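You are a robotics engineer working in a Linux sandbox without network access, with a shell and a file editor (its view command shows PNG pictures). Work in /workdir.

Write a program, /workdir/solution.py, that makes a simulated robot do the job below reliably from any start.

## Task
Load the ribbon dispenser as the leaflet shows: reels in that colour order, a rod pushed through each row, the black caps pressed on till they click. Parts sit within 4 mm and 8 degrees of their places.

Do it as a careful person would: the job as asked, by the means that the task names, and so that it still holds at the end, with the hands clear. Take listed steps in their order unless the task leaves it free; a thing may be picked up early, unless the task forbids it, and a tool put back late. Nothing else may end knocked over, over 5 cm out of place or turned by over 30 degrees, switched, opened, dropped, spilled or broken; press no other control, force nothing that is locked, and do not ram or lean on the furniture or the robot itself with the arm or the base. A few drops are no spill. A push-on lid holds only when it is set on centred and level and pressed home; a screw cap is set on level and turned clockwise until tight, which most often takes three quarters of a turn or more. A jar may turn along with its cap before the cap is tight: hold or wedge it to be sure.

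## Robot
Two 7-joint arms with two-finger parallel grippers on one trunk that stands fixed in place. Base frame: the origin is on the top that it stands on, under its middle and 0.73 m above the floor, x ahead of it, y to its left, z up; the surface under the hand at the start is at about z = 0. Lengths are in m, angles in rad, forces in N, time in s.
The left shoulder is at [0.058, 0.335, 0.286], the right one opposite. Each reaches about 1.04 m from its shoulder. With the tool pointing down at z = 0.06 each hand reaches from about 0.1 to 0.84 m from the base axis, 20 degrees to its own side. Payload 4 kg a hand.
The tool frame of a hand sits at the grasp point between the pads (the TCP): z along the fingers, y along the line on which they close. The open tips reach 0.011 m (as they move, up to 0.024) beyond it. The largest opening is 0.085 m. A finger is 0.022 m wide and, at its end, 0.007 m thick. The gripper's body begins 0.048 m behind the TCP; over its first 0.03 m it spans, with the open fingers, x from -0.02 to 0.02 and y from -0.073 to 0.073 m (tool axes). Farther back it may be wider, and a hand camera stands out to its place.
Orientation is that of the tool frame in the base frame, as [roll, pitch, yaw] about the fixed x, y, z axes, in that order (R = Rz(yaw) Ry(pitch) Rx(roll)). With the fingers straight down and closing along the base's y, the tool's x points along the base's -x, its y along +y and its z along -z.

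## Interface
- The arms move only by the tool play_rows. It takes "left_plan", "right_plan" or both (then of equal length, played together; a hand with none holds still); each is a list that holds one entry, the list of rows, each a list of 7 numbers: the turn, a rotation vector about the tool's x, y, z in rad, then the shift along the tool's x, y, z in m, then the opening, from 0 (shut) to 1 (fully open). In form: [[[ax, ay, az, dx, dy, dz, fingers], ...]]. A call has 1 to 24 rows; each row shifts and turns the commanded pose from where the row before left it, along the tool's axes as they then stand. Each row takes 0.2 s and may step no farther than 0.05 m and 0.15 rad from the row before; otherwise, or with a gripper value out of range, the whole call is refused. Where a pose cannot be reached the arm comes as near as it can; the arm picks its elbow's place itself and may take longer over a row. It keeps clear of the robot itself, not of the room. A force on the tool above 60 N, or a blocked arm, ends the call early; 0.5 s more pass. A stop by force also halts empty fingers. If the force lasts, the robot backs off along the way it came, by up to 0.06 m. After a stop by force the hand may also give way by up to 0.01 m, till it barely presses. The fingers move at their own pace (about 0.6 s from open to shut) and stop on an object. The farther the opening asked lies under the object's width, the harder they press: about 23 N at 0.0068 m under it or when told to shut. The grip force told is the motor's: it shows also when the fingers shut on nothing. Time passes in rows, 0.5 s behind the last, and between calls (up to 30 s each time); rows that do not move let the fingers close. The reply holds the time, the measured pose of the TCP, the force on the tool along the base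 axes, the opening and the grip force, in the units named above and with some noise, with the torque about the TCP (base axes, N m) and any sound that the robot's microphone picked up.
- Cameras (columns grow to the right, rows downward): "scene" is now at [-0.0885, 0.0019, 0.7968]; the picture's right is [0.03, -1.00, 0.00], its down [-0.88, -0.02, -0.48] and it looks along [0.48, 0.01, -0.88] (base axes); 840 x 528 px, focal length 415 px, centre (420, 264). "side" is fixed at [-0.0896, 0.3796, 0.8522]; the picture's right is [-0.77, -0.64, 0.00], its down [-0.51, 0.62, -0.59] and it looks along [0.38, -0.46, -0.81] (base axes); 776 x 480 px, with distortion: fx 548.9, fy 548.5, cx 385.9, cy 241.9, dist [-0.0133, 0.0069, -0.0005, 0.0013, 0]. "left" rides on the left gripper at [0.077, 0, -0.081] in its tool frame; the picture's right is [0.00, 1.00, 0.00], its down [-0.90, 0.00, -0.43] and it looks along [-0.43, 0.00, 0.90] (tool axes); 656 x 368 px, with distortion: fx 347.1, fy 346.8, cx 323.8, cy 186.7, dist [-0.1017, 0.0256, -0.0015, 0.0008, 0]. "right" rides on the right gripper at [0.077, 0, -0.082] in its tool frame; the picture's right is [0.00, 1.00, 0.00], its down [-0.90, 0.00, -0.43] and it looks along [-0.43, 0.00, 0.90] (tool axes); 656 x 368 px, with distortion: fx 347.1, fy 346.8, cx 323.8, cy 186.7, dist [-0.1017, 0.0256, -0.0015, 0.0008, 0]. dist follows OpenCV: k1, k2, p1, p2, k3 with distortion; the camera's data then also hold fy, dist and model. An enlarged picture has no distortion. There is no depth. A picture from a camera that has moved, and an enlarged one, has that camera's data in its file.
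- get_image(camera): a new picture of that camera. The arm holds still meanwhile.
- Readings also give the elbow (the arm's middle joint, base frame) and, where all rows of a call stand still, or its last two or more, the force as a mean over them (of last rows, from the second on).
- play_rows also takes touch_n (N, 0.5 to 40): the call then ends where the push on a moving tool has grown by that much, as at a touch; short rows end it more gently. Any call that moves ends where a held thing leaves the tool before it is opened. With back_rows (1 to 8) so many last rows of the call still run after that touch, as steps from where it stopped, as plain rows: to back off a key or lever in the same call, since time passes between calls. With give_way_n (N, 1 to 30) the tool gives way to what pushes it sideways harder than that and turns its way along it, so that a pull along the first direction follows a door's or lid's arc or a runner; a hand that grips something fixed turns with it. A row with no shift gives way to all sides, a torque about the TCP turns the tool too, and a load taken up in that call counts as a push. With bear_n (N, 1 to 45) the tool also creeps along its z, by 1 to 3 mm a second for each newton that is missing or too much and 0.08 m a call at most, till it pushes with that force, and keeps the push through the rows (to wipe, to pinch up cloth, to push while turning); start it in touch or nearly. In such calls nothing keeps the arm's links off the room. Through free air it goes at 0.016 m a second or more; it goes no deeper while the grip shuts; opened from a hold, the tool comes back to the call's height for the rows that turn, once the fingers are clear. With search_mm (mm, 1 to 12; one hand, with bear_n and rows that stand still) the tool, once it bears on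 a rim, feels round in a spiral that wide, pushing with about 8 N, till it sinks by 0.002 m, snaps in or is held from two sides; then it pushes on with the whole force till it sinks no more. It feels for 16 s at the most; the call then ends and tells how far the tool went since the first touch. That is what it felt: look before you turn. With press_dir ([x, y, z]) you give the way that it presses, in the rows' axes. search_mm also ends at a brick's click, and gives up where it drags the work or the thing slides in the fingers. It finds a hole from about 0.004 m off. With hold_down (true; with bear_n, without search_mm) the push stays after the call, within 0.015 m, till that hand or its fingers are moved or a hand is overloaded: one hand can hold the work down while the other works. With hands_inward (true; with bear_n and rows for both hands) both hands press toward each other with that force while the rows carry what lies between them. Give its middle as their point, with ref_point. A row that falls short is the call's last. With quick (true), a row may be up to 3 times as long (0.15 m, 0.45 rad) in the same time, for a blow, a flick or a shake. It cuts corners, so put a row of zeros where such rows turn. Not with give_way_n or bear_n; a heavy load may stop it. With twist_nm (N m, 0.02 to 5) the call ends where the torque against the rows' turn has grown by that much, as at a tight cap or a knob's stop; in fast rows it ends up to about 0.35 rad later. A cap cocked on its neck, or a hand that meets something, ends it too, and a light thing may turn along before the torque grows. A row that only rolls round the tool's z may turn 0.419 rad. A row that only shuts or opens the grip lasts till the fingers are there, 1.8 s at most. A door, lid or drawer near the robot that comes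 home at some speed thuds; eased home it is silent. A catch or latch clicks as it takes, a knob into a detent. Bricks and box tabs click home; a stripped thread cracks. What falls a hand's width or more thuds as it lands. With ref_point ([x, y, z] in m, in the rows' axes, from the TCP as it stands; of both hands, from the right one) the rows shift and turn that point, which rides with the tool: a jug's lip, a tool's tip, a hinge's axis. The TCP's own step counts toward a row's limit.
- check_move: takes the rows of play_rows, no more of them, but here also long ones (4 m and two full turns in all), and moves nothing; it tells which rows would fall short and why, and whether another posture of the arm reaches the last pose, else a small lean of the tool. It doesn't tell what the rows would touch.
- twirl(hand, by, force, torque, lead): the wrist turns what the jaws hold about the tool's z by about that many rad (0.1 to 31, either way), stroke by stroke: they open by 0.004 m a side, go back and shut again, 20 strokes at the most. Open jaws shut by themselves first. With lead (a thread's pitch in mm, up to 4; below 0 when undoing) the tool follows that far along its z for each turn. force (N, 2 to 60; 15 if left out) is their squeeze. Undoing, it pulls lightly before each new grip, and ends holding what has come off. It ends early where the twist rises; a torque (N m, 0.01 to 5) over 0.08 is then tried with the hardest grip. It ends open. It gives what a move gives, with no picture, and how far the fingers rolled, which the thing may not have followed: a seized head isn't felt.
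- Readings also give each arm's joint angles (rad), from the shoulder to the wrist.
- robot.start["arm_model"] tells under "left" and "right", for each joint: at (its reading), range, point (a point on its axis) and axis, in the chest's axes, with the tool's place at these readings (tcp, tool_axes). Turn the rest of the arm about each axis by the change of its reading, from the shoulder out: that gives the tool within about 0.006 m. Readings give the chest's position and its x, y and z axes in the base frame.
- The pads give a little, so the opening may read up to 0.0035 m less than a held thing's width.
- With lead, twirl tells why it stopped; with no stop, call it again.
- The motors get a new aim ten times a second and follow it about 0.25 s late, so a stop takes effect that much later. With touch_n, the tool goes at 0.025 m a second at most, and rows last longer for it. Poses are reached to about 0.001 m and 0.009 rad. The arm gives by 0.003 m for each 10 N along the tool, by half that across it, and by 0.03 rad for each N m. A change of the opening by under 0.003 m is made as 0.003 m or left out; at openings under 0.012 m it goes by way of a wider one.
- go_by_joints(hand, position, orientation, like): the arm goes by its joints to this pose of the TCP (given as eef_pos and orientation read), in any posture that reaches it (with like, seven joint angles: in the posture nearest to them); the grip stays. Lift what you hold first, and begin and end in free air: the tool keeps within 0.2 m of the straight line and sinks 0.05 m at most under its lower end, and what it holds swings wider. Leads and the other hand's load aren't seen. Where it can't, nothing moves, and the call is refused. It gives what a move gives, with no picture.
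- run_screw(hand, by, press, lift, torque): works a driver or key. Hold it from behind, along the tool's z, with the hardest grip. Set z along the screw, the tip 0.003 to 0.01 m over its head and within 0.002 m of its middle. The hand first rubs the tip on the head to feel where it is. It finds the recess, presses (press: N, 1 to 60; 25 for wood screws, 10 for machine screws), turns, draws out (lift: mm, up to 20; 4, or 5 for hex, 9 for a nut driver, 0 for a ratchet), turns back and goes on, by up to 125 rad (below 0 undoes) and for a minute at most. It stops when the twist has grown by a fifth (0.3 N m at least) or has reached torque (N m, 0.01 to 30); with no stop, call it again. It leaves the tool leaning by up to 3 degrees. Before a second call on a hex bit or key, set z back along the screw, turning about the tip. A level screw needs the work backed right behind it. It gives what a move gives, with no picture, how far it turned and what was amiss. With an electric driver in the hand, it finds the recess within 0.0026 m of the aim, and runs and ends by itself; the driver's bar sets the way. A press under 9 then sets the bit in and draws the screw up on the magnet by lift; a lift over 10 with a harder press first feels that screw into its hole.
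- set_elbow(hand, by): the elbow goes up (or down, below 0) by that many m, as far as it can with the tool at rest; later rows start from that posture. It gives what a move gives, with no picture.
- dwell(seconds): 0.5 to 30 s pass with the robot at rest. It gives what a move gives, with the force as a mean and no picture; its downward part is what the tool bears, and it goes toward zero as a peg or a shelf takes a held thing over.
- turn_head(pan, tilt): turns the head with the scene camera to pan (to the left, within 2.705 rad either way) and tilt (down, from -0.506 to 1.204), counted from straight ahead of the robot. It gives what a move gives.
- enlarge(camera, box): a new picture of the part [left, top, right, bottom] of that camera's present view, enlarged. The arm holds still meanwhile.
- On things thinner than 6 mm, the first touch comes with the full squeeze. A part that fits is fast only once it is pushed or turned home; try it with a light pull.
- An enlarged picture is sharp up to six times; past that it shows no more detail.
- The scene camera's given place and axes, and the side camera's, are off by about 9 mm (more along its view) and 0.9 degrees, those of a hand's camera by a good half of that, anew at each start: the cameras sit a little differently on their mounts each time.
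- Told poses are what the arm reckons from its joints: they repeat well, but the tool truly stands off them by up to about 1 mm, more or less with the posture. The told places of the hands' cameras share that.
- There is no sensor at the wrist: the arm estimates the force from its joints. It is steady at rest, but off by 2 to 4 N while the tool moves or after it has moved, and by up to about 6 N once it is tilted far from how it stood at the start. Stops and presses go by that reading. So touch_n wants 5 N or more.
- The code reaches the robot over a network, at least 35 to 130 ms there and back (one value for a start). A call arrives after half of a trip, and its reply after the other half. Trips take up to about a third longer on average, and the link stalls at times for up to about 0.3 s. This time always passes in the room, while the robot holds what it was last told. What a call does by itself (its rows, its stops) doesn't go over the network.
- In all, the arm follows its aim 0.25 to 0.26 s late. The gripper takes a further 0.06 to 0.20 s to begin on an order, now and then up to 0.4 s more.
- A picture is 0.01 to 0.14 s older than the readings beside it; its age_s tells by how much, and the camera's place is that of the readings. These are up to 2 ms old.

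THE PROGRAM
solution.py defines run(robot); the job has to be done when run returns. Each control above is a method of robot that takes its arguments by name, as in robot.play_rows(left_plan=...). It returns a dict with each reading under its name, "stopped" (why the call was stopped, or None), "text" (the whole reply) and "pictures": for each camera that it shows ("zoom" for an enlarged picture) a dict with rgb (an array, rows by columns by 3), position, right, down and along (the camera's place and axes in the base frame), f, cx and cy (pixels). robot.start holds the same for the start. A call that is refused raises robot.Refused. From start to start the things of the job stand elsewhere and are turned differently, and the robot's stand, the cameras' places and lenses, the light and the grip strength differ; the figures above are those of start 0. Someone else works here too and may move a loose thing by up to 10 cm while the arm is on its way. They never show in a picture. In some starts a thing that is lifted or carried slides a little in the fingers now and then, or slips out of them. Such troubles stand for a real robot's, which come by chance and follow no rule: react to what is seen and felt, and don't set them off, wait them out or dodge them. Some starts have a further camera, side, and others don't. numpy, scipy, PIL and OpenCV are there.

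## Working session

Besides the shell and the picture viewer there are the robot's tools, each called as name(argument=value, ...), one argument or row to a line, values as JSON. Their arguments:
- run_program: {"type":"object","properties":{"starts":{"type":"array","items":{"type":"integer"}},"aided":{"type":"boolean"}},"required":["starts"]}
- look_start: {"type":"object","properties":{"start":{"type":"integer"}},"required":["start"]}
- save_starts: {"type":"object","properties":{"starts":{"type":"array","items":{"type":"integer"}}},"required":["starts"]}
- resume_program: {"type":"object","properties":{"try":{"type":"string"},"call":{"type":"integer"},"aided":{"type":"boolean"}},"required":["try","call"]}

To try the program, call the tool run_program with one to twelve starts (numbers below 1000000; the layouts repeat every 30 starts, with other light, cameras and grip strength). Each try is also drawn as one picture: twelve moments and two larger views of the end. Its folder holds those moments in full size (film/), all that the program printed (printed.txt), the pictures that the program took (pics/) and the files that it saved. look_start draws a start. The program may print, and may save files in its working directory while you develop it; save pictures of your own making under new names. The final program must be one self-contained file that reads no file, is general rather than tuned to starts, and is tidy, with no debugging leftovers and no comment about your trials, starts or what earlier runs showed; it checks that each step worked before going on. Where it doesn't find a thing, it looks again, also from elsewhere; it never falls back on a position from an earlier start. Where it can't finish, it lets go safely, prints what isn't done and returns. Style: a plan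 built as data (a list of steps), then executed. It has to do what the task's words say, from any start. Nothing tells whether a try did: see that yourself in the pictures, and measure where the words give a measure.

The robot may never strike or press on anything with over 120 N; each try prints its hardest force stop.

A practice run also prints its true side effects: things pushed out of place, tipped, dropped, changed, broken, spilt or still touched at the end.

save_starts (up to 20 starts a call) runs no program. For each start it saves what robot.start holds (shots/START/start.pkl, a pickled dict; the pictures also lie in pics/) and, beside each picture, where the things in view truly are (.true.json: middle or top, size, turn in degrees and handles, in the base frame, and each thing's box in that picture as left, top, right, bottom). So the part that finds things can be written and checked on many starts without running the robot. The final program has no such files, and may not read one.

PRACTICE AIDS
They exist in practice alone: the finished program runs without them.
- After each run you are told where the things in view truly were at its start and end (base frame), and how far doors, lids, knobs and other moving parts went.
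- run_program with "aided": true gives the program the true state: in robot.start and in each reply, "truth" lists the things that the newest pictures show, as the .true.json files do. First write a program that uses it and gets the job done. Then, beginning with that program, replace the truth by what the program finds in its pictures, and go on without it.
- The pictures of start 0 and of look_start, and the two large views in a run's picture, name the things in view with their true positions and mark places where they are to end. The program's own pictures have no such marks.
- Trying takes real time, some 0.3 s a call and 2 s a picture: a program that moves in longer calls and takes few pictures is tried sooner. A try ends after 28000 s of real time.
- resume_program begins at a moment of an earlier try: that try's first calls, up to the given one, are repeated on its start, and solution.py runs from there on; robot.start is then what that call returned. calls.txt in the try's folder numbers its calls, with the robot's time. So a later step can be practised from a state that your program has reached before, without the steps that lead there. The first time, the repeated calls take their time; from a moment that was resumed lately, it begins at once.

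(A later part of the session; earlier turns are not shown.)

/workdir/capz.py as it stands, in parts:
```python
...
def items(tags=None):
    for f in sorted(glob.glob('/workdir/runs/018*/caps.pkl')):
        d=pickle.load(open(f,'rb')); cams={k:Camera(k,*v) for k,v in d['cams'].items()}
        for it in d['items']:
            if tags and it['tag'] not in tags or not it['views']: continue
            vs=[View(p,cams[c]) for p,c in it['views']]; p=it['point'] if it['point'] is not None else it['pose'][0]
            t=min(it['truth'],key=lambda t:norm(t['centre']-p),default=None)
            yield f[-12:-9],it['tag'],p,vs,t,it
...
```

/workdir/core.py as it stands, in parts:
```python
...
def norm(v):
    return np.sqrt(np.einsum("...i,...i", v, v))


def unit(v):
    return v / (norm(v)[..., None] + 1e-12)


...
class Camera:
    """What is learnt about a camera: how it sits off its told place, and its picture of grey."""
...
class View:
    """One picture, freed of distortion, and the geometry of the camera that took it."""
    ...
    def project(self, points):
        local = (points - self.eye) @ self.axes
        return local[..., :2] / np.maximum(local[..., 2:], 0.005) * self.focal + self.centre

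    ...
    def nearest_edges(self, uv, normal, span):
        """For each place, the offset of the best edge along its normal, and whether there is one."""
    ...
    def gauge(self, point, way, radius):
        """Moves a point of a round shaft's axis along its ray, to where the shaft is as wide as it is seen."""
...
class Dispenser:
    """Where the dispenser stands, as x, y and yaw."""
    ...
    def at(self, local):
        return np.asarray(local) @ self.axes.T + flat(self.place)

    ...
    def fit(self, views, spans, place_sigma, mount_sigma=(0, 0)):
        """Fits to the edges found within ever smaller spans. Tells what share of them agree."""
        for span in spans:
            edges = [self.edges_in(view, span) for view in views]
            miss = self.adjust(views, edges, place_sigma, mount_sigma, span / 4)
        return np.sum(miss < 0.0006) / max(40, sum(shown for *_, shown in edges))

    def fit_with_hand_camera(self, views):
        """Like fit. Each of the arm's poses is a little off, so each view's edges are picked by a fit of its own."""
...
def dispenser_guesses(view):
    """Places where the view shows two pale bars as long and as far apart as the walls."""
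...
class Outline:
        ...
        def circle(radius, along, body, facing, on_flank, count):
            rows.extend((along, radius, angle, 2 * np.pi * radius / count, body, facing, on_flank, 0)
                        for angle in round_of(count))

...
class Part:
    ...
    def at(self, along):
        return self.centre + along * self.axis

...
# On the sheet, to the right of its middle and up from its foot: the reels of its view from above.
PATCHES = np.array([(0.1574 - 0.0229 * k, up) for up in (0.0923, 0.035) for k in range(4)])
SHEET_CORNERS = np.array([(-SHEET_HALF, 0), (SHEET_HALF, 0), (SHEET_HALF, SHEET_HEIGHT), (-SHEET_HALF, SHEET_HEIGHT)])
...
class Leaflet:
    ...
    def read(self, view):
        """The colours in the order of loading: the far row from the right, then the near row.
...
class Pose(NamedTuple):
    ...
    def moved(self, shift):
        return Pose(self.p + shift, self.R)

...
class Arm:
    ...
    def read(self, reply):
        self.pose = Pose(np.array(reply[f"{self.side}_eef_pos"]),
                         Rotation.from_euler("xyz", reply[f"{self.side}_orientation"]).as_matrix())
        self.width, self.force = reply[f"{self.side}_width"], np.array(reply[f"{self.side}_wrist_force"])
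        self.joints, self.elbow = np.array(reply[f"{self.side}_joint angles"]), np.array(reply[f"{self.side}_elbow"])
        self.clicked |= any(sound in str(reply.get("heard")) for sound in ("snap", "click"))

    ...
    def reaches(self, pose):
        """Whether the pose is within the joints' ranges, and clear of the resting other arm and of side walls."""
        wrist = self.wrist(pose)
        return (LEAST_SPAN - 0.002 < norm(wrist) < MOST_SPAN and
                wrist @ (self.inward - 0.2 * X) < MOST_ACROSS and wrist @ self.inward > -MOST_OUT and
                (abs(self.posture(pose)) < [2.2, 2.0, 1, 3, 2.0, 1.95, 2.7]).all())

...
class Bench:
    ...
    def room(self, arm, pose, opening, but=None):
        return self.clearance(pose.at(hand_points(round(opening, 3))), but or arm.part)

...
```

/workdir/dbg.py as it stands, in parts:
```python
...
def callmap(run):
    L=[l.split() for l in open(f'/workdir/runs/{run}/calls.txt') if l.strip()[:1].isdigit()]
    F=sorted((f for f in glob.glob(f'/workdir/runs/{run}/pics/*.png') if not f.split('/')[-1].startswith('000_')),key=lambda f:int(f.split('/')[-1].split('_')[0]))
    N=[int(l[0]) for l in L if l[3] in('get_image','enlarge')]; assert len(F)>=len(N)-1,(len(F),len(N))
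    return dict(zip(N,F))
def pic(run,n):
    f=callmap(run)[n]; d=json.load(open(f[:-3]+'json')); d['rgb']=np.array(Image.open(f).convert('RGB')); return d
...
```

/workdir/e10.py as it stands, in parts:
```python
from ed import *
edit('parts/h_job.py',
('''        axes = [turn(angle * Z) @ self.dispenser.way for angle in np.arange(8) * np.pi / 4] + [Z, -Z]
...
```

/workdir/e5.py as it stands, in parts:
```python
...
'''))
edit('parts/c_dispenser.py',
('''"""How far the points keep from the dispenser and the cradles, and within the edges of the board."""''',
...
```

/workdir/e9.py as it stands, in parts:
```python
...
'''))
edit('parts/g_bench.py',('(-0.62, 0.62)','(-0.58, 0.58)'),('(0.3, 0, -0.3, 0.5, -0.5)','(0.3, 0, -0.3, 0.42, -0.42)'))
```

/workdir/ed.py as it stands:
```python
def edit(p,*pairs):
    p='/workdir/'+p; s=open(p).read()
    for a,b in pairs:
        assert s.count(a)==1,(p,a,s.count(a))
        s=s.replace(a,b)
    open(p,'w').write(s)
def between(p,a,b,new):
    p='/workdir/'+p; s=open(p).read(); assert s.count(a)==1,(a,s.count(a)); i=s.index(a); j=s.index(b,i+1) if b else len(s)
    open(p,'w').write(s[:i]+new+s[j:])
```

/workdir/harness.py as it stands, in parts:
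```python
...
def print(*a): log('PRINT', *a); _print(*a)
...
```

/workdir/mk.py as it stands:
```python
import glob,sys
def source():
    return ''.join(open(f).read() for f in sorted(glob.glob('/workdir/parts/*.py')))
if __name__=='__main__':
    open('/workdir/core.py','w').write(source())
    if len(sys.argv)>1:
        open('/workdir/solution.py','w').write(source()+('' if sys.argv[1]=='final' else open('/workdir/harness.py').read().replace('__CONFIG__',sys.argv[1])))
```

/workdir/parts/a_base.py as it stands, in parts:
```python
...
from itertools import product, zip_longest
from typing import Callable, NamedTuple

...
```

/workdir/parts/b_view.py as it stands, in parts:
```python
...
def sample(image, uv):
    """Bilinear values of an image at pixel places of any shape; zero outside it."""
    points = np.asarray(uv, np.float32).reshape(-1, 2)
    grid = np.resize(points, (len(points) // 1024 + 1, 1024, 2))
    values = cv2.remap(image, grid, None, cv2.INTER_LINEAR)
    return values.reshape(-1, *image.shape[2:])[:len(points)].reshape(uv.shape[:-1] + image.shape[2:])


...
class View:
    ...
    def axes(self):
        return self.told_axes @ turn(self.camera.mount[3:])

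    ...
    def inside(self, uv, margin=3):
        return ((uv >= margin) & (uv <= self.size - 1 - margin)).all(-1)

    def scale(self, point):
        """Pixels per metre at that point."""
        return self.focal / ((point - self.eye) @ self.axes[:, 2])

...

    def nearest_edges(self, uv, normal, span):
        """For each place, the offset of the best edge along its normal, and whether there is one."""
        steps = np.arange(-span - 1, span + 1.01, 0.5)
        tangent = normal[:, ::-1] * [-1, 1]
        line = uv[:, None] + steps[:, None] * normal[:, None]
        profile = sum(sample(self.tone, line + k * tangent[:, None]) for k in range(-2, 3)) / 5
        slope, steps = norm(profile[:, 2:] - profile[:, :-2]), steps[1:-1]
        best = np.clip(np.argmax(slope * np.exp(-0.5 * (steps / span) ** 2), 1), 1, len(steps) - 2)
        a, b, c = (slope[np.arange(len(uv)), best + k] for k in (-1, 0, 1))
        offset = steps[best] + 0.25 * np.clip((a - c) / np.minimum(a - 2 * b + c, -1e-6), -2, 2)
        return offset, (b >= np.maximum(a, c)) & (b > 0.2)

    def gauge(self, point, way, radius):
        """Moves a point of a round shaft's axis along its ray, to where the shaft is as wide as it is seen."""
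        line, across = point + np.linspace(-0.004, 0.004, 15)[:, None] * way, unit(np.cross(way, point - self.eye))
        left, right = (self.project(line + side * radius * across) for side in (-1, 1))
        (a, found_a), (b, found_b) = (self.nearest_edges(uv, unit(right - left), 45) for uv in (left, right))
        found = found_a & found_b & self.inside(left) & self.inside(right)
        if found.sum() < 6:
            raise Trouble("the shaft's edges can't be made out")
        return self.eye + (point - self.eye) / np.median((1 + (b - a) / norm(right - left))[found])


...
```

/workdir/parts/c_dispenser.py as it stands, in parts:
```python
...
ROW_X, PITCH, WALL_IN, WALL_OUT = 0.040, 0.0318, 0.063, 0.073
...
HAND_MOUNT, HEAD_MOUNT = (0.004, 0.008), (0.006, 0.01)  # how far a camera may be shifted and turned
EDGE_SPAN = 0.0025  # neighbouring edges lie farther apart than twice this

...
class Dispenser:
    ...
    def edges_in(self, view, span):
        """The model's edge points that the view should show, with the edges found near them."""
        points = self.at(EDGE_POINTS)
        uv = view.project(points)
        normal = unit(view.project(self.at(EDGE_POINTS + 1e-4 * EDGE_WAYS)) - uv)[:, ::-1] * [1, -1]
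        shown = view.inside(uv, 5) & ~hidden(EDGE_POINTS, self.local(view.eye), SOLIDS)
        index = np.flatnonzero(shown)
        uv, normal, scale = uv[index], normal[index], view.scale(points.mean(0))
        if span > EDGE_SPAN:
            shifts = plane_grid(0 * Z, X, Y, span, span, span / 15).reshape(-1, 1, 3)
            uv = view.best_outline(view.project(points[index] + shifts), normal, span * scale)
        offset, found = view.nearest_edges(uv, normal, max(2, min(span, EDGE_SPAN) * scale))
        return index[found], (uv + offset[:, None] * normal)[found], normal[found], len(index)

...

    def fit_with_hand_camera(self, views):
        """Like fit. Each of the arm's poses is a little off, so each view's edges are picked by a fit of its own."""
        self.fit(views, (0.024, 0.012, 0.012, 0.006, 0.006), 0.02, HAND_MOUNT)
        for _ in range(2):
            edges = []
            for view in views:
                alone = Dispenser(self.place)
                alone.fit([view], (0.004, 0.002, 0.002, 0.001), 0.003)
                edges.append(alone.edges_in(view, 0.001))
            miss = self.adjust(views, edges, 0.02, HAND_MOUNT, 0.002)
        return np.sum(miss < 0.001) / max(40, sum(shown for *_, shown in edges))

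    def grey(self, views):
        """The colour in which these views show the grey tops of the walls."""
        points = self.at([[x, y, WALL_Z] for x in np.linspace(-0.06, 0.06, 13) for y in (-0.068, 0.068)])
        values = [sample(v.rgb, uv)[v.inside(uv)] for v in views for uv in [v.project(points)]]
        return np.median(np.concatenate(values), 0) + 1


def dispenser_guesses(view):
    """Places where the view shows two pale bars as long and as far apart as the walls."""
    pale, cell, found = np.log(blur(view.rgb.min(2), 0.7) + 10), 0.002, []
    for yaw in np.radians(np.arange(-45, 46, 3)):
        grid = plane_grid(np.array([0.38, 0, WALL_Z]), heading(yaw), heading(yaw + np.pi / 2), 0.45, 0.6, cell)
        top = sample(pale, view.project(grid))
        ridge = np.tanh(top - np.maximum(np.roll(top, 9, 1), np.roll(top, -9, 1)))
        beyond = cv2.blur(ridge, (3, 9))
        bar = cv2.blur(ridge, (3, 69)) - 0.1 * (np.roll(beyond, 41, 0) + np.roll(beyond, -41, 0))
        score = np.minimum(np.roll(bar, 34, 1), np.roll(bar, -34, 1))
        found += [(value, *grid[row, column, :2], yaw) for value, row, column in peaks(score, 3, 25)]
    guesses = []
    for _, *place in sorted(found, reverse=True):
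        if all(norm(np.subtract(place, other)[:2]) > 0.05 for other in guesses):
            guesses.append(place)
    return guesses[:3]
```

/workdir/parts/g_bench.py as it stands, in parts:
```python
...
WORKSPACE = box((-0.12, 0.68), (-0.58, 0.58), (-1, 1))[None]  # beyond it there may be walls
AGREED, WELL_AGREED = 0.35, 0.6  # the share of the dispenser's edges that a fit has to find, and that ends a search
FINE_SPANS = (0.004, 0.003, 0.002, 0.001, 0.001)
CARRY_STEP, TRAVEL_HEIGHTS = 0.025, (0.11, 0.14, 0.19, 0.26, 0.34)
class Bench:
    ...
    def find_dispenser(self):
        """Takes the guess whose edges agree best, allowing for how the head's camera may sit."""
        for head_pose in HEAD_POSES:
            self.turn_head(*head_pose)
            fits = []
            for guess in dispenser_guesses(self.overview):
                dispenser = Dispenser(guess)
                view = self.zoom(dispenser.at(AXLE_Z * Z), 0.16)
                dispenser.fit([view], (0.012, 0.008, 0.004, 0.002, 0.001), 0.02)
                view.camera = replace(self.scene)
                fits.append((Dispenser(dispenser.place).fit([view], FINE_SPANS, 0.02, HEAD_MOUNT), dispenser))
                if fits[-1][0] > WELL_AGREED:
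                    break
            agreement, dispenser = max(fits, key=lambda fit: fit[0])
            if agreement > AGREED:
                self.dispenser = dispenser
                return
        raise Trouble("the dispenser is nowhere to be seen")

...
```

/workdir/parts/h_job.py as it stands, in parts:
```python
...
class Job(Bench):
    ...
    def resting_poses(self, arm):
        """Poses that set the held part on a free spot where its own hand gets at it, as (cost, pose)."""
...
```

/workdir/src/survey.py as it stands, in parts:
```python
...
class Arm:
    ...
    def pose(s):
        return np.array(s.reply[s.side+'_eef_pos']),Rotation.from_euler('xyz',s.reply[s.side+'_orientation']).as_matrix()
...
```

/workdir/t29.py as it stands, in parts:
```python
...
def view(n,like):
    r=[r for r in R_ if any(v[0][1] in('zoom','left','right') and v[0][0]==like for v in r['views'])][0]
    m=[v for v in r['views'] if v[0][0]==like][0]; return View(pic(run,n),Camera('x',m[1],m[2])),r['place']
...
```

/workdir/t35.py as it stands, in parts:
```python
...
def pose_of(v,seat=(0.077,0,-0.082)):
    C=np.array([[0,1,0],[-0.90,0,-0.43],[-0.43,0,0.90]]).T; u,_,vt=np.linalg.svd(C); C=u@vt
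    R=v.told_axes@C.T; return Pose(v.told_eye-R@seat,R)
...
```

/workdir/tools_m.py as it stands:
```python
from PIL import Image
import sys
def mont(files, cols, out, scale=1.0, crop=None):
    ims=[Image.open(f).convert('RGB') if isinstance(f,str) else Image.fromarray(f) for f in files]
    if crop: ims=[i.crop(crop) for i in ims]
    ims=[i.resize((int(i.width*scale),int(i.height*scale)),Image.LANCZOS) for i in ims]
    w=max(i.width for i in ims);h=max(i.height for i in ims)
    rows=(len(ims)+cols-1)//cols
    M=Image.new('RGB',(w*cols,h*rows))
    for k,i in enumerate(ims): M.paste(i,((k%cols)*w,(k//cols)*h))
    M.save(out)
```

View /workdir/v.png

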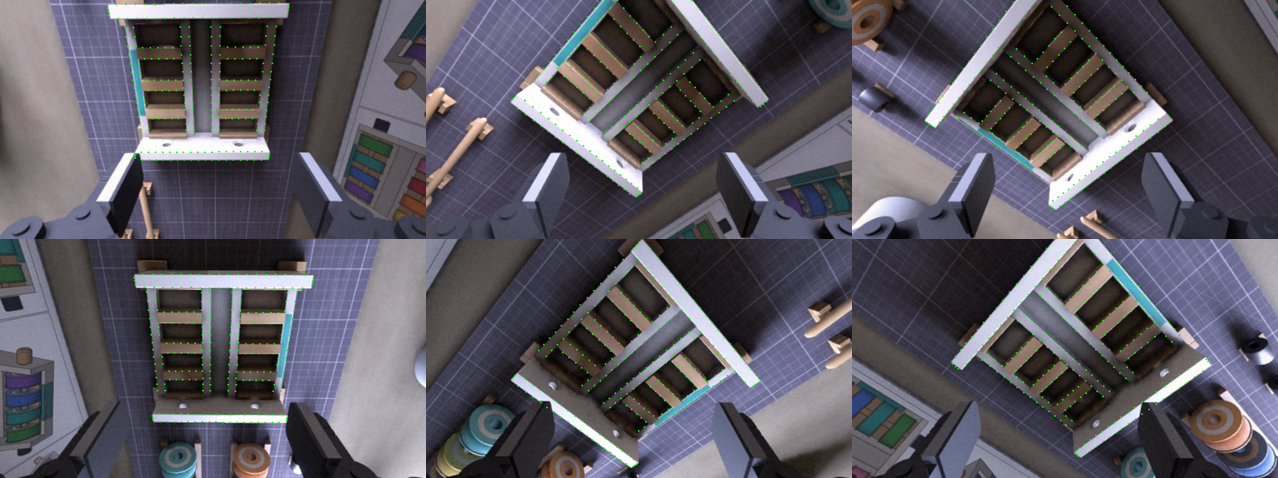

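```bash
cd /workdir; cat > t42.py <<'E'
from dbg import *
run='054_start41132'
M=callmap(run); names={n:f.split('_')[-1][:-4] for n,f in M.items()}
sc=Camera('scene'); ov=View(pic(run,6),sc); G=dispenser_guesses(ov); print(np.array(G)*1000)
D=Dispenser(G[0]); print(D.fit([View(pic(run,7),sc)],(0.012,0.008,0.004,0.002,0.001),0.02),D.place*1000)
for side in('right','left'):
    cam=Camera(side); V=[View(pic(run,n),cam) for n in names if names[n]==side][:5]
    for x,y in product((0,0.025,-0.025),repeat=2):
        cam.mount=np.zeros(6); g=Dispenser(D.place+[x,y,0]); a=g.fit_with_hand_camera(V); print(side,x,y,'%.2f'%a,g.place*1000,cam.mount*1000)
E
python3 t42.py
```

```text
[[296. -26.   0.]
 [246. -24.   0.]
 [346. -28.   0.]]
0.4032258064516129 [296.7 -29.6 -13.3]
right 0 0 0.39 [285.1 -51.5  -0.1] [ -0.9   4.6 -11.1  -2.9 -15.6   5.5]
right 0 0.025 0.19 [280.4 -32.7 602.4] [ -52.7   15.1   15.1  -36.5  278.3 -524.9]
right 0 -0.025 0.37 [285.1 -51.4  -0.4] [ -1.2   5.7 -10.8   2.7 -14.2   5.9]
right 0.025 0 0.15 [350.7 -34.3   3.3] [ 28.7 -10.7 -14.6  -2.9  15.8  12.2]
right 0.025 0.025 0.18 [265.7  -4.9 296.8] [ -52.7  -34.     5.5 -239.9  178.2 -253.2]
right 0.025 -0.025 0.14 [314.2 -53.5   5.8] [-6.2 10.5 -9.5 23.2 10.   7.4]
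right -0.025 0 0.39 [285.2 -51.5  -0.5] [ -0.9   4.8 -11.   -1.7 -15.3   5.9]
right -0.025 0.025 0.15 [281.2 -28.2 481.7] [ -37.9  -10.8   14.  -128.3  173.3 -448.2]
right -0.025 -0.025 0.39 [285.1 -51.5  -0.5] [ -1.2   5.  -11.2  -0.8 -13.9   5.9]
left 0 0 0.77 [285. -21.  -2.] [ 2.   0.2 -3.1  3.9 -4.2 -3.7]
left 0 0.025 0.77 [285. -21.  -2.] [ 2.   0.2 -3.1  3.8 -4.2 -3.7]
left 0 -0.025 0.52 [285.  -52.6  -2. ] [ 1.7  0.5 -2.8  5.4 -3.5 -3.5]
left 0.025 0 0.78 [285.  -21.   -1.9] [ 2.   0.2 -3.1  3.7 -4.1 -3.7]
left 0.025 0.025 0.79 [285.  -21.   -1.9] [ 2.   0.2 -3.1  3.9 -4.2 -3.7]
left 0.025 -0.025 0.28 [337.5 -52.1   1. ] [ 1.5  2.5 -2.4 14.  -5.3 -3.6]
left -0.025 0 0.78 [285. -21.  -2.] [ 2.   0.2 -3.1  3.8 -4.4 -3.7]
left -0.025 0.025 0.77 [285.  -21.   -1.9] [ 1.9  0.2 -3.1  3.9 -4.  -3.7]
left -0.025 -0.025 0.55 [285.  -52.6  -2.3] [ 1.9  0.5 -2.7  5.4 -4.4 -3.3]
```

```bash
cd /workdir; python3 - <<'E'
from ed import *
edit('parts/c_dispenser.py',("""    def fit_with_hand_camera(self, views):
        \"\"\"Like fit. Each of the arm's poses is a little off, so each view's edges are picked by a fit of its own.\"\"\"
        self.fit(views, (0.024, 0.012, 0.012, 0.006, 0.006), 0.02, HAND_MOUNT)
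""","""    def fit_with_hand_camera(self, views, spans):
        \"\"\"Like fit. Each of the arm's poses is a little off, so each view's edges are picked by a fit of its own.\"\"\"
        self.fit(views, spans, 0.02, HAND_MOUNT)
"""),
("""def dispenser_guesses(view):""","""def best_hand_fit(views, guess):
    \"\"\"Agreement, dispenser and mount of the best fit round the guess. The pockets repeat, so it may be one off.\"\"\"
    def fit(place, mount, spans):
        views[0].camera.mount, found = mount.copy(), Dispenser(place)
        return found.fit_with_hand_camera(views, spans), found, views[0].camera.mount

    fits = []
    for wide, x, y in product(((0.024,), ()), *[(0, 0.018, -0.018)] * 2):
        fits.append(fit(guess.place + [x, y, 0], np.zeros(6), (*wide, 0.012, 0.012, 0.006, 0.006)))
        _, found, mount = fits[-1]
        fits += [fit(found.place + shift * found.way, mount, (0.006,)) for shift in (PITCH, -PITCH)]
        if max(agreement for agreement, *_ in fits) > WELL_AGREED:
            break
    return max(fits, key=lambda fit: fit[0])


def dispenser_guesses(view):"""),
("EDGE_SPAN = 0.0025","AGREED, WELL_AGREED = 0.35, 0.6  # the share of the dispenser's edges that a fit has to find, and that ends a search\nEDGE_SPAN = 0.0025"))
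edit('parts/g_bench.py',("AGREED, WELL_AGREED = 0.35, 0.6  # the share of the dispenser's edges that a fit has to find, and that ends a search\n",""),
("""        fits = []
        for x, y in product((0, 0.025, -0.025), repeat=2):
            arm.camera.mount, guess = np.zeros(6), Dispenser(self.dispenser.place + [x, y, 0])
            fits.append((guess.fit_with_hand_camera(views), guess, arm.camera.mount))
            if fits[-1][0] > WELL_AGREED:
                break
        agreement, found, arm.camera.mount = max(fits, key=lambda fit: fit[0])
""","""        agreement, found, arm.camera.mount = best_hand_fit(views, self.dispenser)
"""))
E
python3 mk.py >/dev/null; nproc; cat > t43.py <<'E'
from dbg import *
import sys,time,core
from multiprocessing import Pool
cv2.setNumThreads(1)
def one(run):
    try: M=callmap(run)
    except Exception: return None
    names={n:f.split('_')[-1][:-4] for n,f in M.items()}; N=sorted(M)
    if sum(k=='left' for k in names.values())<5 or names[N[0]]!='scene': return None
    sc=Camera('scene'); D=Dispenser(dispenser_guesses(View(pic(run,N[0]),sc))[0]); D.fit([View(pic(run,N[1]),sc)],(0.012,0.008,0.004,0.002,0.001),0.02)
    out=[]; g=np.random.default_rng(1); orig=Dispenser.fit_with_hand_camera; cnt=[0]
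    def counted(s,*a): cnt[0]+=1; return orig(s,*a)
    Dispenser.fit_with_hand_camera=counted
    for side in('right','left'):
        cam=Camera(side); V=[View(pic(run,n),cam) for n in N if names[n]==side][:5]
        for k in range(3):
            cnt[0]=0; a,F,m=best_hand_fit(V,Dispenser(D.place+(k>0)*g.normal(size=3)*[0.01,0.01,0.02]))
            e=min(np.hypot(F.place[0]-x,F.place[1]-y) for x in(.285,.335) for y in(-.07,-.02,.03))
            out.append((side,k,round(float(a),2),round(e*1000,1),cnt[0]//3))
    Dispenser.fit_with_hand_camera=orig
    return run,out
if __name__=='__main__':
    runs={d.split('start')[-1]:d[5:] for a in sys.argv[1:] for d in sorted(glob.glob(f'runs/{a}_*'))}
    with Pool(4) as p: R=[r for r in p.imap_unordered(one,runs.values()) if r]
    A=np.array([o[2:] for _,out in R for o in out]); print(len(R),'runs; agreement pct',np.percentile(A[:,0]*100,[0,5,50]),'err',np.percentile(A[:,1],[50,99,100]),'starts',np.bincount(A[:,2].astype(int)))
    for run,out in R:
        bad=[o for o in out if o[3]>3 or o[4]>3 or o[2]<0.6]
        if bad: print(run,bad)
E
time python3 t43.py 041 042 044 046 053 054
```

```text
2
50 runs; agreement pct [58. 63. 75.] err [ 1.  50.8 51.6] starts [  0 290   2   2   1   1   1   0   0   0   0   0   0   0   0   0   0   0   3]
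041_start11199 [('right', 1, 0.66, np.float64(18.0), 1)]
041_start11166 [('right', 0, 0.77, np.float64(49.7), 1), ('right', 1, 0.76, np.float64(49.8), 1), ('right', 2, 0.76, np.float64(49.8), 1), ('left', 0, 0.65, np.float64(51.5), 1), ('left', 1, 0.65, np.float64(51.6), 1), ('left', 2, 0.65, np.float64(51.6), 1)]
041_start11133 [('right', 0, 0.69, np.float64(50.7), 1), ('right', 1, 0.68, np.float64(50.8), 1), ('right', 2, 0.68, np.float64(50.8), 1), ('left', 0, 0.75, np.float64(49.7), 1), ('left', 1, 0.77, np.float64(49.7), 1), ('left', 2, 0.76, np.float64(49.7), 1)]
041_start11331 [('right', 1, 0.72, np.float64(1.0), 4)]
042_start21100 [('right', 0, 0.77, np.float64(49.6), 1), ('right', 1, 0.77, np.float64(49.6), 1), ('right', 2, 0.77, np.float64(49.6), 1), ('left', 0, 0.69, np.float64(50.3), 1), ('left', 1, 0.7, np.float64(50.3), 1), ('left', 2, 0.7, np.float64(50.3), 1)]
042_start21067 [('right', 0, 0.6, np.float64(1.9), 5), ('right', 2, 0.6, np.float64(1.9), 6)]
042_start21265 [('right', 0, 0.58, np.float64(0.9), 18), ('right', 1, 0.58, np.float64(0.9), 18), ('right', 2, 0.59, np.float64(0.9), 18)]
real	5m49.544s
user	10m33.028s
sys	0m54.539s
```

```bash
cd /workdir; cat > t44.py <<'E'
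from dbg import *
for run in('041_start11199','054_start41132'):
    M=callmap(run); names={n:f.split('_')[-1][:-4] for n,f in M.items()}; N=sorted(M)
    sc=Camera('scene'); D=Dispenser(dispenser_guesses(View(pic(run,N[0]),sc))[0]); D.fit([View(pic(run,N[1]),sc)],(0.012,0.008,0.004,0.002,0.001),0.02)
    g=np.random.default_rng(1); orig=Dispenser.fit_with_hand_camera
    def counted(s,V,sp):
        p=s.place*1000; r=orig(s,V,sp); print('  ',p,'->','%.2f'%r,s.place*1000,V[0].camera.mount*1000); return r
    Dispenser.fit_with_hand_camera=counted
    cam=Camera('right'); V=[View(pic(run,n),cam) for n in N if names[n]=='right'][:5]
    for k in range(2): print(run,k); best_hand_fit(V,Dispenser(D.place+(k>0)*g.normal(size=3)*[0.01,0.01,0.02]))
    Dispenser.fit_with_hand_camera=orig
E
python3 t44.py
```

```text
041_start11199 0
   [316.1 -34.    2.5] -> 0.81 [334.8 -19.7   2.8] [-0.7 -1.3 13.4  4.1  4.5  1. ]
   [334.7  12.1   2.8] -> 0.64 [334.8  12.    2.7] [-0.7 -1.  13.4  6.3  4.9  0.9]
   [334.9 -51.5   2.8] -> 0.50 [334.8 -51.5   2.4] [-0.8  0.4 13.7 13.6  4.9  1.3]
041_start11199 1
   [303.1 -24.9  11.4] -> 0.18 [333.4 -18.3  10.3] [ -0.6  -7.8   7.2 -42.6  -3.4  -8.6]
   [333.   13.5  10.3] -> 0.66 [334.7  12.    2.7] [-0.2 -1.1 13.   5.   2.   0.6]
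   [333.7 -50.1  10.3] -> 0.39 [335.  -51.4   2.6] [ 0.5 -2.2 12.3 -1.5 -2.   0.1]
054_start41132 0
   [296.7 -29.6 -13.3] -> 0.39 [285.1 -51.5  -0.1] [ -0.9   4.6 -11.1  -2.9 -15.6   5.5]
   [285.1 -19.7  -0.1] -> 0.71 [285.2 -19.8  -0.2] [ -1.6   2.4 -11.6 -13.7 -11.6   4.9]
   [285.1 -83.3  -0.1] -> 0.25 [289.5 -82.2  83. ] [ -6.8   5.7 -11.3  -1.7  19.9 -68.6]
054_start41132 1
   [283.7 -20.5  -4.4] -> 0.71 [285.2 -19.8  -0.1] [ -1.6   2.3 -11.6 -13.9 -12.1   5. ]
   [285.2  12.   -0.1] -> 0.49 [284.8  12.    1.4] [ -1.7   2.4 -11.9 -13.7 -12.7   3.9]
   [285.2 -51.6  -0.1] -> 0.42 [285.1 -51.5   3.7] [ -1.8   3.7 -11.6  -7.7 -11.4   2.5]
```

```bash
cd /workdir; python3 - <<'E'
from ed import *
between('parts/c_dispenser.py',"    fits = []\n    for wide, x, y","def dispenser_guesses","""    fits = []
    for wide, x, y in product(((0.024,), ()), *[(0, 0.018, -0.018)] * 2):
        fits.append(fit(guess.place + [x, y, 0], np.zeros(6), (*wide, 0.012, 0.012, 0.006, 0.006)))
        if fits[-1][0] > WELL_AGREED:
            break
    for _ in range(2):
        _, found, mount = max(fits, key=itemgetter(0))
        fits += [fit(found.place + shift * found.way, mount, (0.006,)) for shift in (PITCH, -PITCH)]
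    return max(fits, key=itemgetter(0))


""")
edit('parts/a_base.py',("from typing import","from operator import itemgetter\nfrom typing import"))
import re
for f in('g_bench','h_job'):
    p=f'parts/{f}.py'; s=open(p).read(); s=re.sub(r'key=lambda (\w+): \1\[0\]','key=itemgetter(0)',s); open(p,'w').write(s)
edit('t43.py',("for x in(.285,.335) for y in(-.07,-.02,.03))","for x in(.235,.285,.335,.385) for y in(-.12,-.07,-.02,.03,.08))"),("cnt[0]//3","cnt[0]-4"),("o[4]>3","o[4]>9"),("range(3)","range(4)"),("round(e*1000,1)","round(float(e)*1000,1)"))
E
python3 mk.py >/dev/null; (python3 t43.py 041 042 044 046 053 054 > o1.txt 2>&1 &) ; sed -n 238,270p runs/054_start41099/calls.txt | tr '\n' ';'; python3 - <<'E'
from dbg import *
r='054_start41099'
M=callmap(r); N=[n for n in M if n>235]; print([(n,M[n].split('_')[-1][:-4]) for n in N])
ims=[cv2.resize(pic(r,n)['rgb'],(400,225)) for n in N[-16:]]
mont(ims,4,'v.png',0.8)
E
```

```text
238 390.5 s enlarge;239 390.6 s enlarge;240 391.7 s play_rows;241 391.8 s get_image;242 391.9 s enlarge;243 392.0 s enlarge;244 392.1 s enlarge;245 394.8 s play_rows;246 394.9 s get_image;247 395.0 s enlarge;248 395.2 s enlarge;249 395.3 s enlarge;250 398.2 s play_rows;251 398.3 s get_image;252 398.4 s enlarge;253 398.5 s enlarge;254 398.6 s enlarge;255 401.5 s play_rows;256 401.6 s get_image;257 401.7 s enlarge;258 401.8 s enlarge;259 401.9 s enlarge;260 404.7 s play_rows;261 410.1 s play_rows;262 412.7 s play_rows;263 413.5 s play_rows;264 414.7 s play_rows;265 415.7 s play_rows;266 417.1 s play_rows;[(236, 'right'), (237, 'zoom'), (238, 'zoom'), (239, 'zoom'), (241, 'right'), (242, 'zoom'), (243, 'zoom'), (244, 'zoom'), (246, 'right'), (247, 'zoom'), (248, 'zoom'), (249, 'zoom'), (251, 'right'), (252, 'zoom'), (253, 'zoom'), (254, 'zoom'),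 (256, 'right'), (257, 'zoom'), (258, 'zoom'), (259, 'zoom')]
```

View /workdir/v.png

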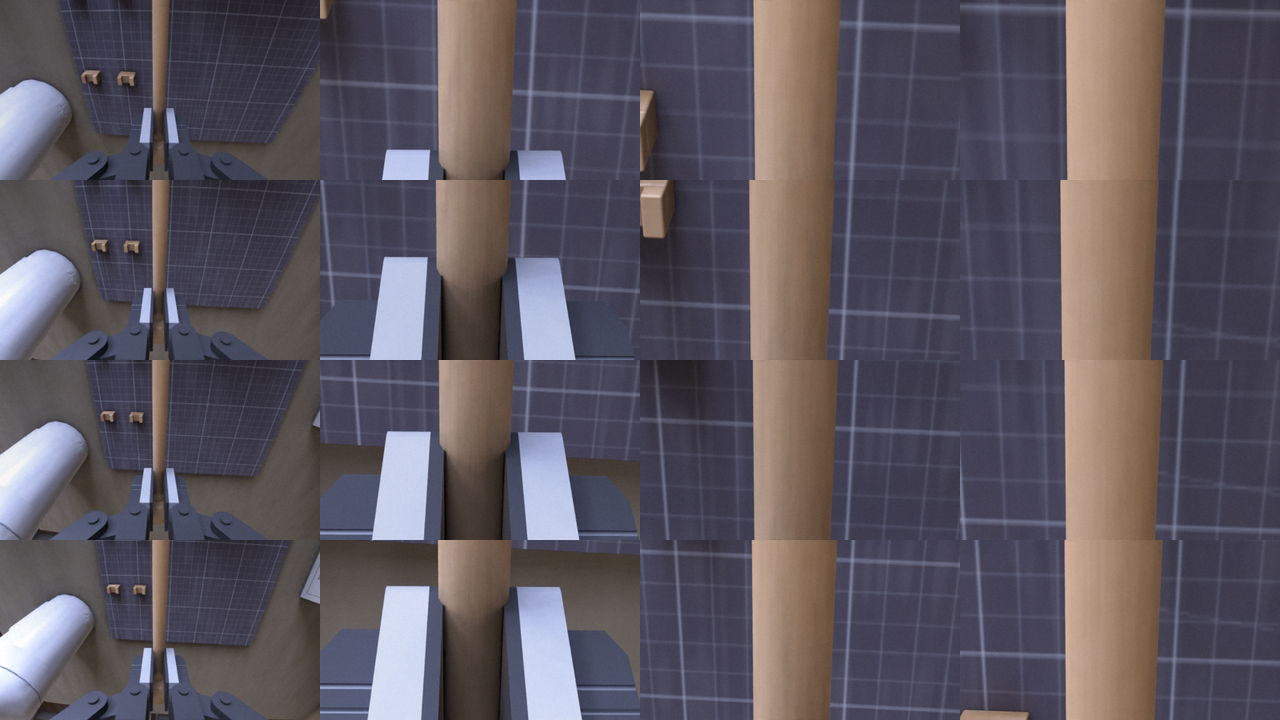

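```bash
cd /workdir; cat > t45.py <<'E'
from dbg import *
from t35 import pose_of
r='054_start41099'; M=callmap(r); N=sorted(M); names={n:f.split('_')[-1][:-4] for n,f in M.items()}
C=Camera('right'); V=[View(pic(r,n),C) for n in N if names[n]=='right'][:5]
a,F,C.mount=best_hand_fit(V,Dispenser([0.285,-0.02,0])); print(a,F.place*1000,C.mount*1000)
first=[n for n in N if names[n]=='right' and names.get(n+3)=='zoom' and names.get(n+1)=='zoom']; print(first); ims=[]
for n0 in first[:3]:
    W=View(pic(r,n0),C); P=pose_of(W); pts=[P.at(np.array([0,0,0.019]))]; axis=P.R[:,0]
    for v in [View(pic(r,n0+k),C) for k in(1,2,3)]:
        point=pts[-1]+0.022*axis; way=axis
        line, across = point + np.linspace(-0.004, 0.004, 15)[:, None] * way, unit(np.cross(way, point - v.eye))
        left, right = (v.project(line + side * 0.004 * across) for side in (-1, 1))
        (a, fa), (b, fb) = (v.nearest_edges(uv, unit(right - left), 45) for uv in (left, right))
        print(n0,np.round(a[::2]).astype(int),np.round(b[::2]).astype(int),'%.2f'%(fa&fb).mean(),end=' ')
        pts.append(v.gauge(point,way,0.004)); axis=unit(pts[-1]-pts[-2]); print((pts[-1]-P.p)@P.R*1000)
        if n0==first[1]:
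            im=np.uint8(v.rgb).copy()
            for p in np.r_[left,right]: cv2.circle(im,tuple(int(c) for c in p),2,(0,255,0),-1)
            ims.append(im)
mont(ims,3,'v.png',0.65)
E
python3 t45.py
```

```text
0.6406639004149378 [284.4 -18.9   1.2] [-1.4  2.2  4.7 -8.5  5.9 -8.3]
[210, 236, 241, 246, 251, 256]
210 [1 1 1 1 1 1 1 1] [3 3 3 3 3 4 3 4] 1.00 [22.8 -0.  17.6]
210 [7 7 7 7 7 7 8 8] [5 5 5 5 5 5 5 5] 1.00 [44.3 -0.  17.6]
210 [8 8 8 8 8 8 8 9] [7 7 8 8 8 8 8 8] 1.00 [66.3 -0.  17.8]
236 [-26  -2 -29 -28  -3 -30  -4  -4] [0 0 0 0 0 0 1 1] 0.87 [23.5 -0.  16. ]
236 [-2 -3 -3 -3 -3 -3 -3 -3] [-2 -2 -3 -2 -3 -3 -3 -3] 1.00 [45.4 -0.1 13.1]
236 [-5 -5 -5 -5 -5 -6 -5 -6] [-4 -4 -4 -4 -4 -4 -4 -4] 0.93 [67.3 -0.1  9.6]
241 [-30 -31   1 -31   0   0 -33   0] [4 4 4 4 4 4 4 4] 0.73 [23.3 -0.  16.5]
241 [  2   2   2   2   2   2   2 -34] [  3   3   3   3   3   3   3 -31] 0.93 [45.4 -0.1 13.3]
241 [1 1 1 1 1 1 1 0] [2 2 2 2 2 2 2 2] 1.00 [67.2 -0.1  9.8]
```

View /workdir/v.png

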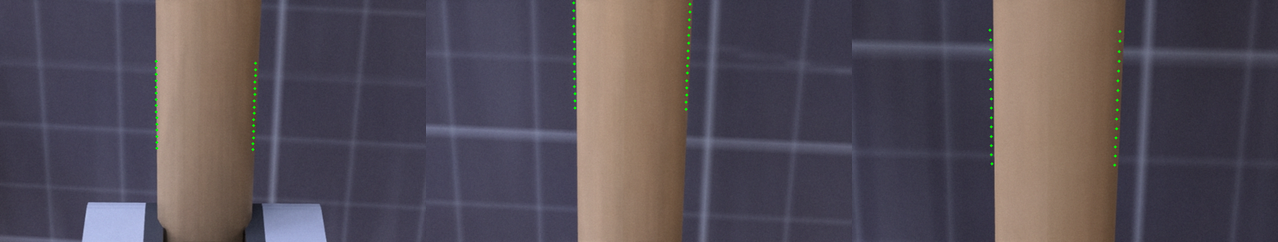

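```bash
cd /workdir; python3 - <<'E'
from ed import *
edit('parts/b_view.py',('''    def nearest_edges(self, uv, normal, span):
        """For each place, the offset of the best edge along its normal, and whether there is one."""
''','''    def nearest_edges(self, image, uv, normal, span):
        """For each place, the offset of the image's best edge along its normal, and whether there is one."""
'''),("sum(sample(self.tone, line + k","sum(sample(image, line + k"),
('''        """Moves a point of a round shaft's axis along its ray, to where the shaft is as wide as it is seen."""
''','''        """Moves a point of a wooden shaft's axis along its ray, to where the shaft is as wide as it is seen.

        Its edges are those of red against blue, which the board's lines and shadows hardly have.
        """
        warmth = self.tone @ np.float32([[1], [0], [-1]] * np.sqrt(self.camera.grey.mean() / self.camera.grey[:, None]))
'''),
("(self.nearest_edges(uv, unit(right - left), 45) for uv in (left, right))","(self.nearest_edges(warmth, uv, unit(right - left), 45) for uv in (left, right))"))
edit('parts/c_dispenser.py',("view.nearest_edges(uv, normal,","view.nearest_edges(view.tone, uv, normal,"))
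edit('parts/h_job.py',("""        for _, pose in sorted(self.resting_poses(arm), key=itemgetter(0)):
            if arm.reaches(pose) and self.room(arm, pose.moved(0.003 * Z), arm.hold.opening) > 0:
""","""        for drop, (_, pose) in product((0.003, 0.02), sorted(self.resting_poses(arm), key=itemgetter(0))):
            if arm.reaches(pose) and self.room(arm, pose.moved(drop * Z), arm.hold.opening) > 0:
"""))
E
cat o1.txt; awk 'length>120' parts/*.py; python3 - <<'E'
from dbg import *
r='054_start41066'
M=callmap(r); N=sorted(M); names={n:f.split('_')[-1][:-4] for n,f in M.items()}
sc=Camera('scene'); p=np.array([0.044,0.046,0.024]); ims=[]
for n in N[60:]:
    d=pic(r,n)
    v=View(d,sc); uv=v.project(p)
    if v.inside(uv,25) and (p-v.eye)@v.axes[:,2]>0:
        h=0.12*v.scale(p); k=200/h; Mx=np.array([[k,0,200-k*uv[0]],[0,k,200-k*uv[1]]]); print(n,names[n],v.eye*1000,uv)
        ims.append(np.uint8(np.clip(cv2.warpAffine(v.rgb,Mx,(400,400),flags=cv2.INTER_CUBIC),0,255)))
        if len(ims)==3: break
mont(ims,3,'v.png')
E
```

```text
201 zoom [-91.1   0.  794.5] [352.4 379.1]
219 left [ 346.4 -142.6  362. ] [434.8 302.8]
269 zoom [-91.1   0.  794.5] [352.4 379.1]
```

View /workdir/v.png

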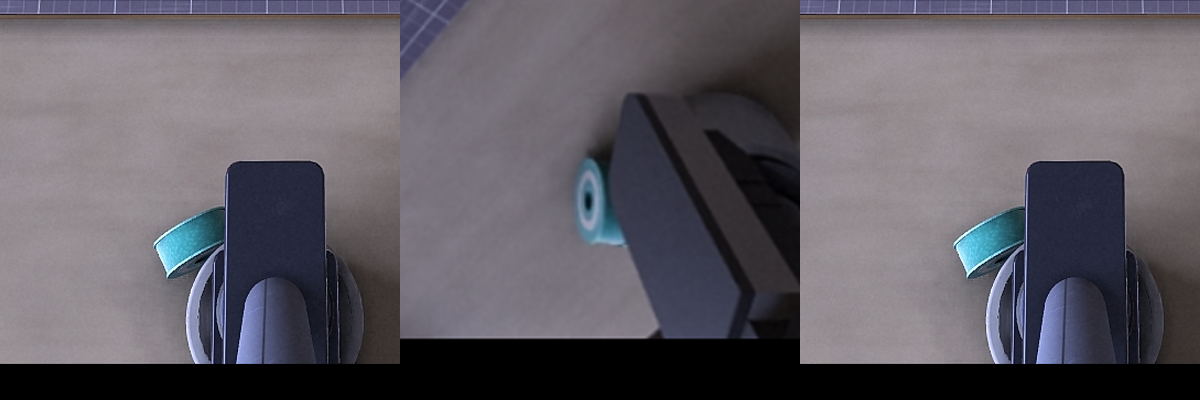

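```bash
cd /workdir; cat > solution.py <<'E'
import numpy as np
from scipy.spatial.transform import Rotation
def run(robot):
    def look_from(eye, target):
        # left hand camera at eye, looking at target, picture upright
        along=(target-eye)/np.linalg.norm(target-eye); right=np.cross(along,[0,0,1.]); right/=np.linalg.norm(right); right=-right; down=np.cross(along,right)
        C=np.array([[0,1,0],[-0.90,0,-0.43],[-0.43,0,0.90]]).T; u,_,vt=np.linalg.svd(C); C=u@vt
        R=np.column_stack([right,down,along])@C.T; p=eye-R@[0.077,0,-0.081]
        try:
            r=robot.go_by_joints(hand='left',position=p.tolist(),orientation=Rotation.from_matrix(R).as_euler('xyz').tolist()); print(r['stopped'],r['left_eef_pos'])
            robot.get_image(camera='left')
        except robot.Refused as e: print(e)
    look_from(np.array([0.30,0.0,0.30]),np.array([0.0,0.0,0.12]))
    look_from(np.array([0.25,0.22,0.28]),np.array([0.0,0.0,0.12]))
E
tail -3 runs/054_start41066/calls.txt; grep -n "go_by\|dwell" runs/054_start41066/calls.txt | head -5; sed -n 186,202p runs/054_start41066/calls.txt | tr '\n' ';'
```

```text
889 1390.8 s enlarge
890 1396.8 s play_rows
891 1397.6 s play_rows
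2:2 9.6 s go_by_joints
4:4 24.4 s go_by_joints
167:167 274.9 s dwell
231:231 382.2 s go_by_joints
342:342 555.4 s go_by_joints
186 307.7 s play_rows;187 310.8 s play_rows;188 312.6 s play_rows;189 312.6 s enlarge;190 312.7 s enlarge;191 319.9 s play_rows;192 321.6 s play_rows;193 321.7 s get_image;194 325.4 s play_rows;195 327.2 s play_rows;196 327.2 s get_image;197 328.6 s enlarge;198 328.7 s enlarge;199 328.8 s enlarge;200 328.8 s enlarge;201 328.9 s enlarge;202 329.0 s enlarge;
```

View /workdir/start0/pics/000_side.png

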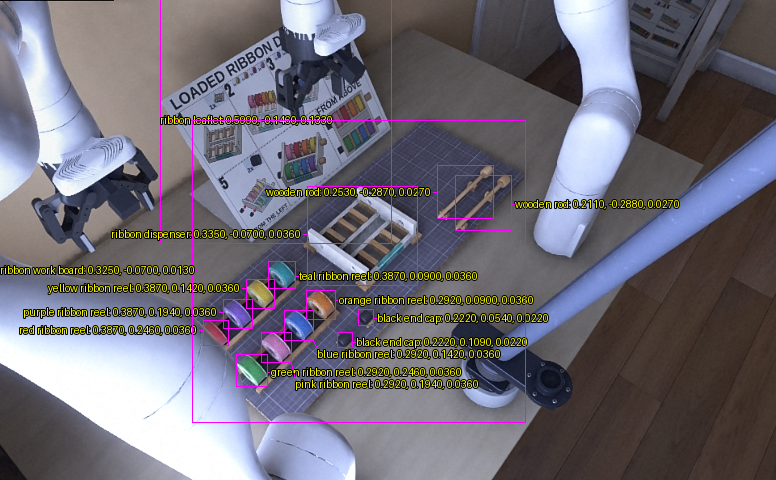

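```bash
cd /workdir; cat o1.txt; sed -n 160,186p runs/054_start41066/calls.txt | tr '\n' ';'
```

```text
160 265.2 s play_rows;161 266.0 s play_rows;162 267.7 s play_rows;163 269.4 s play_rows;164 270.3 s play_rows;165 270.4 s enlarge;166 273.4 s play_rows;167 274.9 s dwell;168 276.1 s play_rows;169 276.8 s play_rows;170 279.9 s play_rows;171 281.7 s play_rows;172 281.8 s enlarge;173 281.8 s enlarge;174 289.4 s play_rows;175 291.1 s play_rows;176 291.2 s get_image;177 294.1 s play_rows;178 295.9 s play_rows;179 295.9 s get_image;180 297.3 s get_image;181 300.5 s play_rows;182 300.6 s get_image;183 303.6 s play_rows;184 305.3 s play_rows;185 305.4 s get_image;186 307.7 s play_rows;
```

```bash
cd /workdir; python3 mk.py >/dev/null; cat > t46.py <<'E'
from dbg import *
def load(f):
    d=json.load(open(f[:-3]+'json')); d['rgb']=np.array(Image.open(f).convert('RGB')); return d
import os
F=[f for f in sorted(glob.glob('runs/054_*/pics/000_side.png'))][:2]
V=[View(load(f),Camera('s')) for f in F]+[View(pic('054_start41066',201),Camera('s'))]
def ring(x,r,z): return np.array([[x+r*np.cos(a),r*np.sin(a),z] for a in np.linspace(0,6.29,40)])
def rect(x0,x1,y,z): return np.array([[x0,-y,z],[x1,-y,z],[x1,y,z],[x0,y,z],[x0,-y,z]])
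L=[ring(0,.052,0),ring(0,.052,.04),rect(-.12,.058,.028,.08),ring(-.02,.02,.08),ring(-.07,.02,.5)]
ims=[]
for v in V:
    p=np.array([0,0,.06]); uv=v.project(p); k=200/(0.13*v.scale(p)); Mx=np.array([[k,0,200-k*uv[0]],[0,k,200-k*uv[1]]])
    im=np.ascontiguousarray(np.uint8(np.clip(255*(cv2.warpAffine(v.rgb,Mx,(400,400),flags=cv2.INTER_CUBIC).clip(0)/255)**.7,0,255)))
    for l,c in zip(L,[(0,255,0),(255,255,0),(255,0,0),(0,255,255),(0,255,255)]): cv2.polylines(im,[np.int32(v.project(l)@Mx[:,:2].T+Mx[:,2])],False,c,1)
    ims.append(im)
mont(ims,3,'v.png')
E
python3 t46.py
```

```text
(no output)
```

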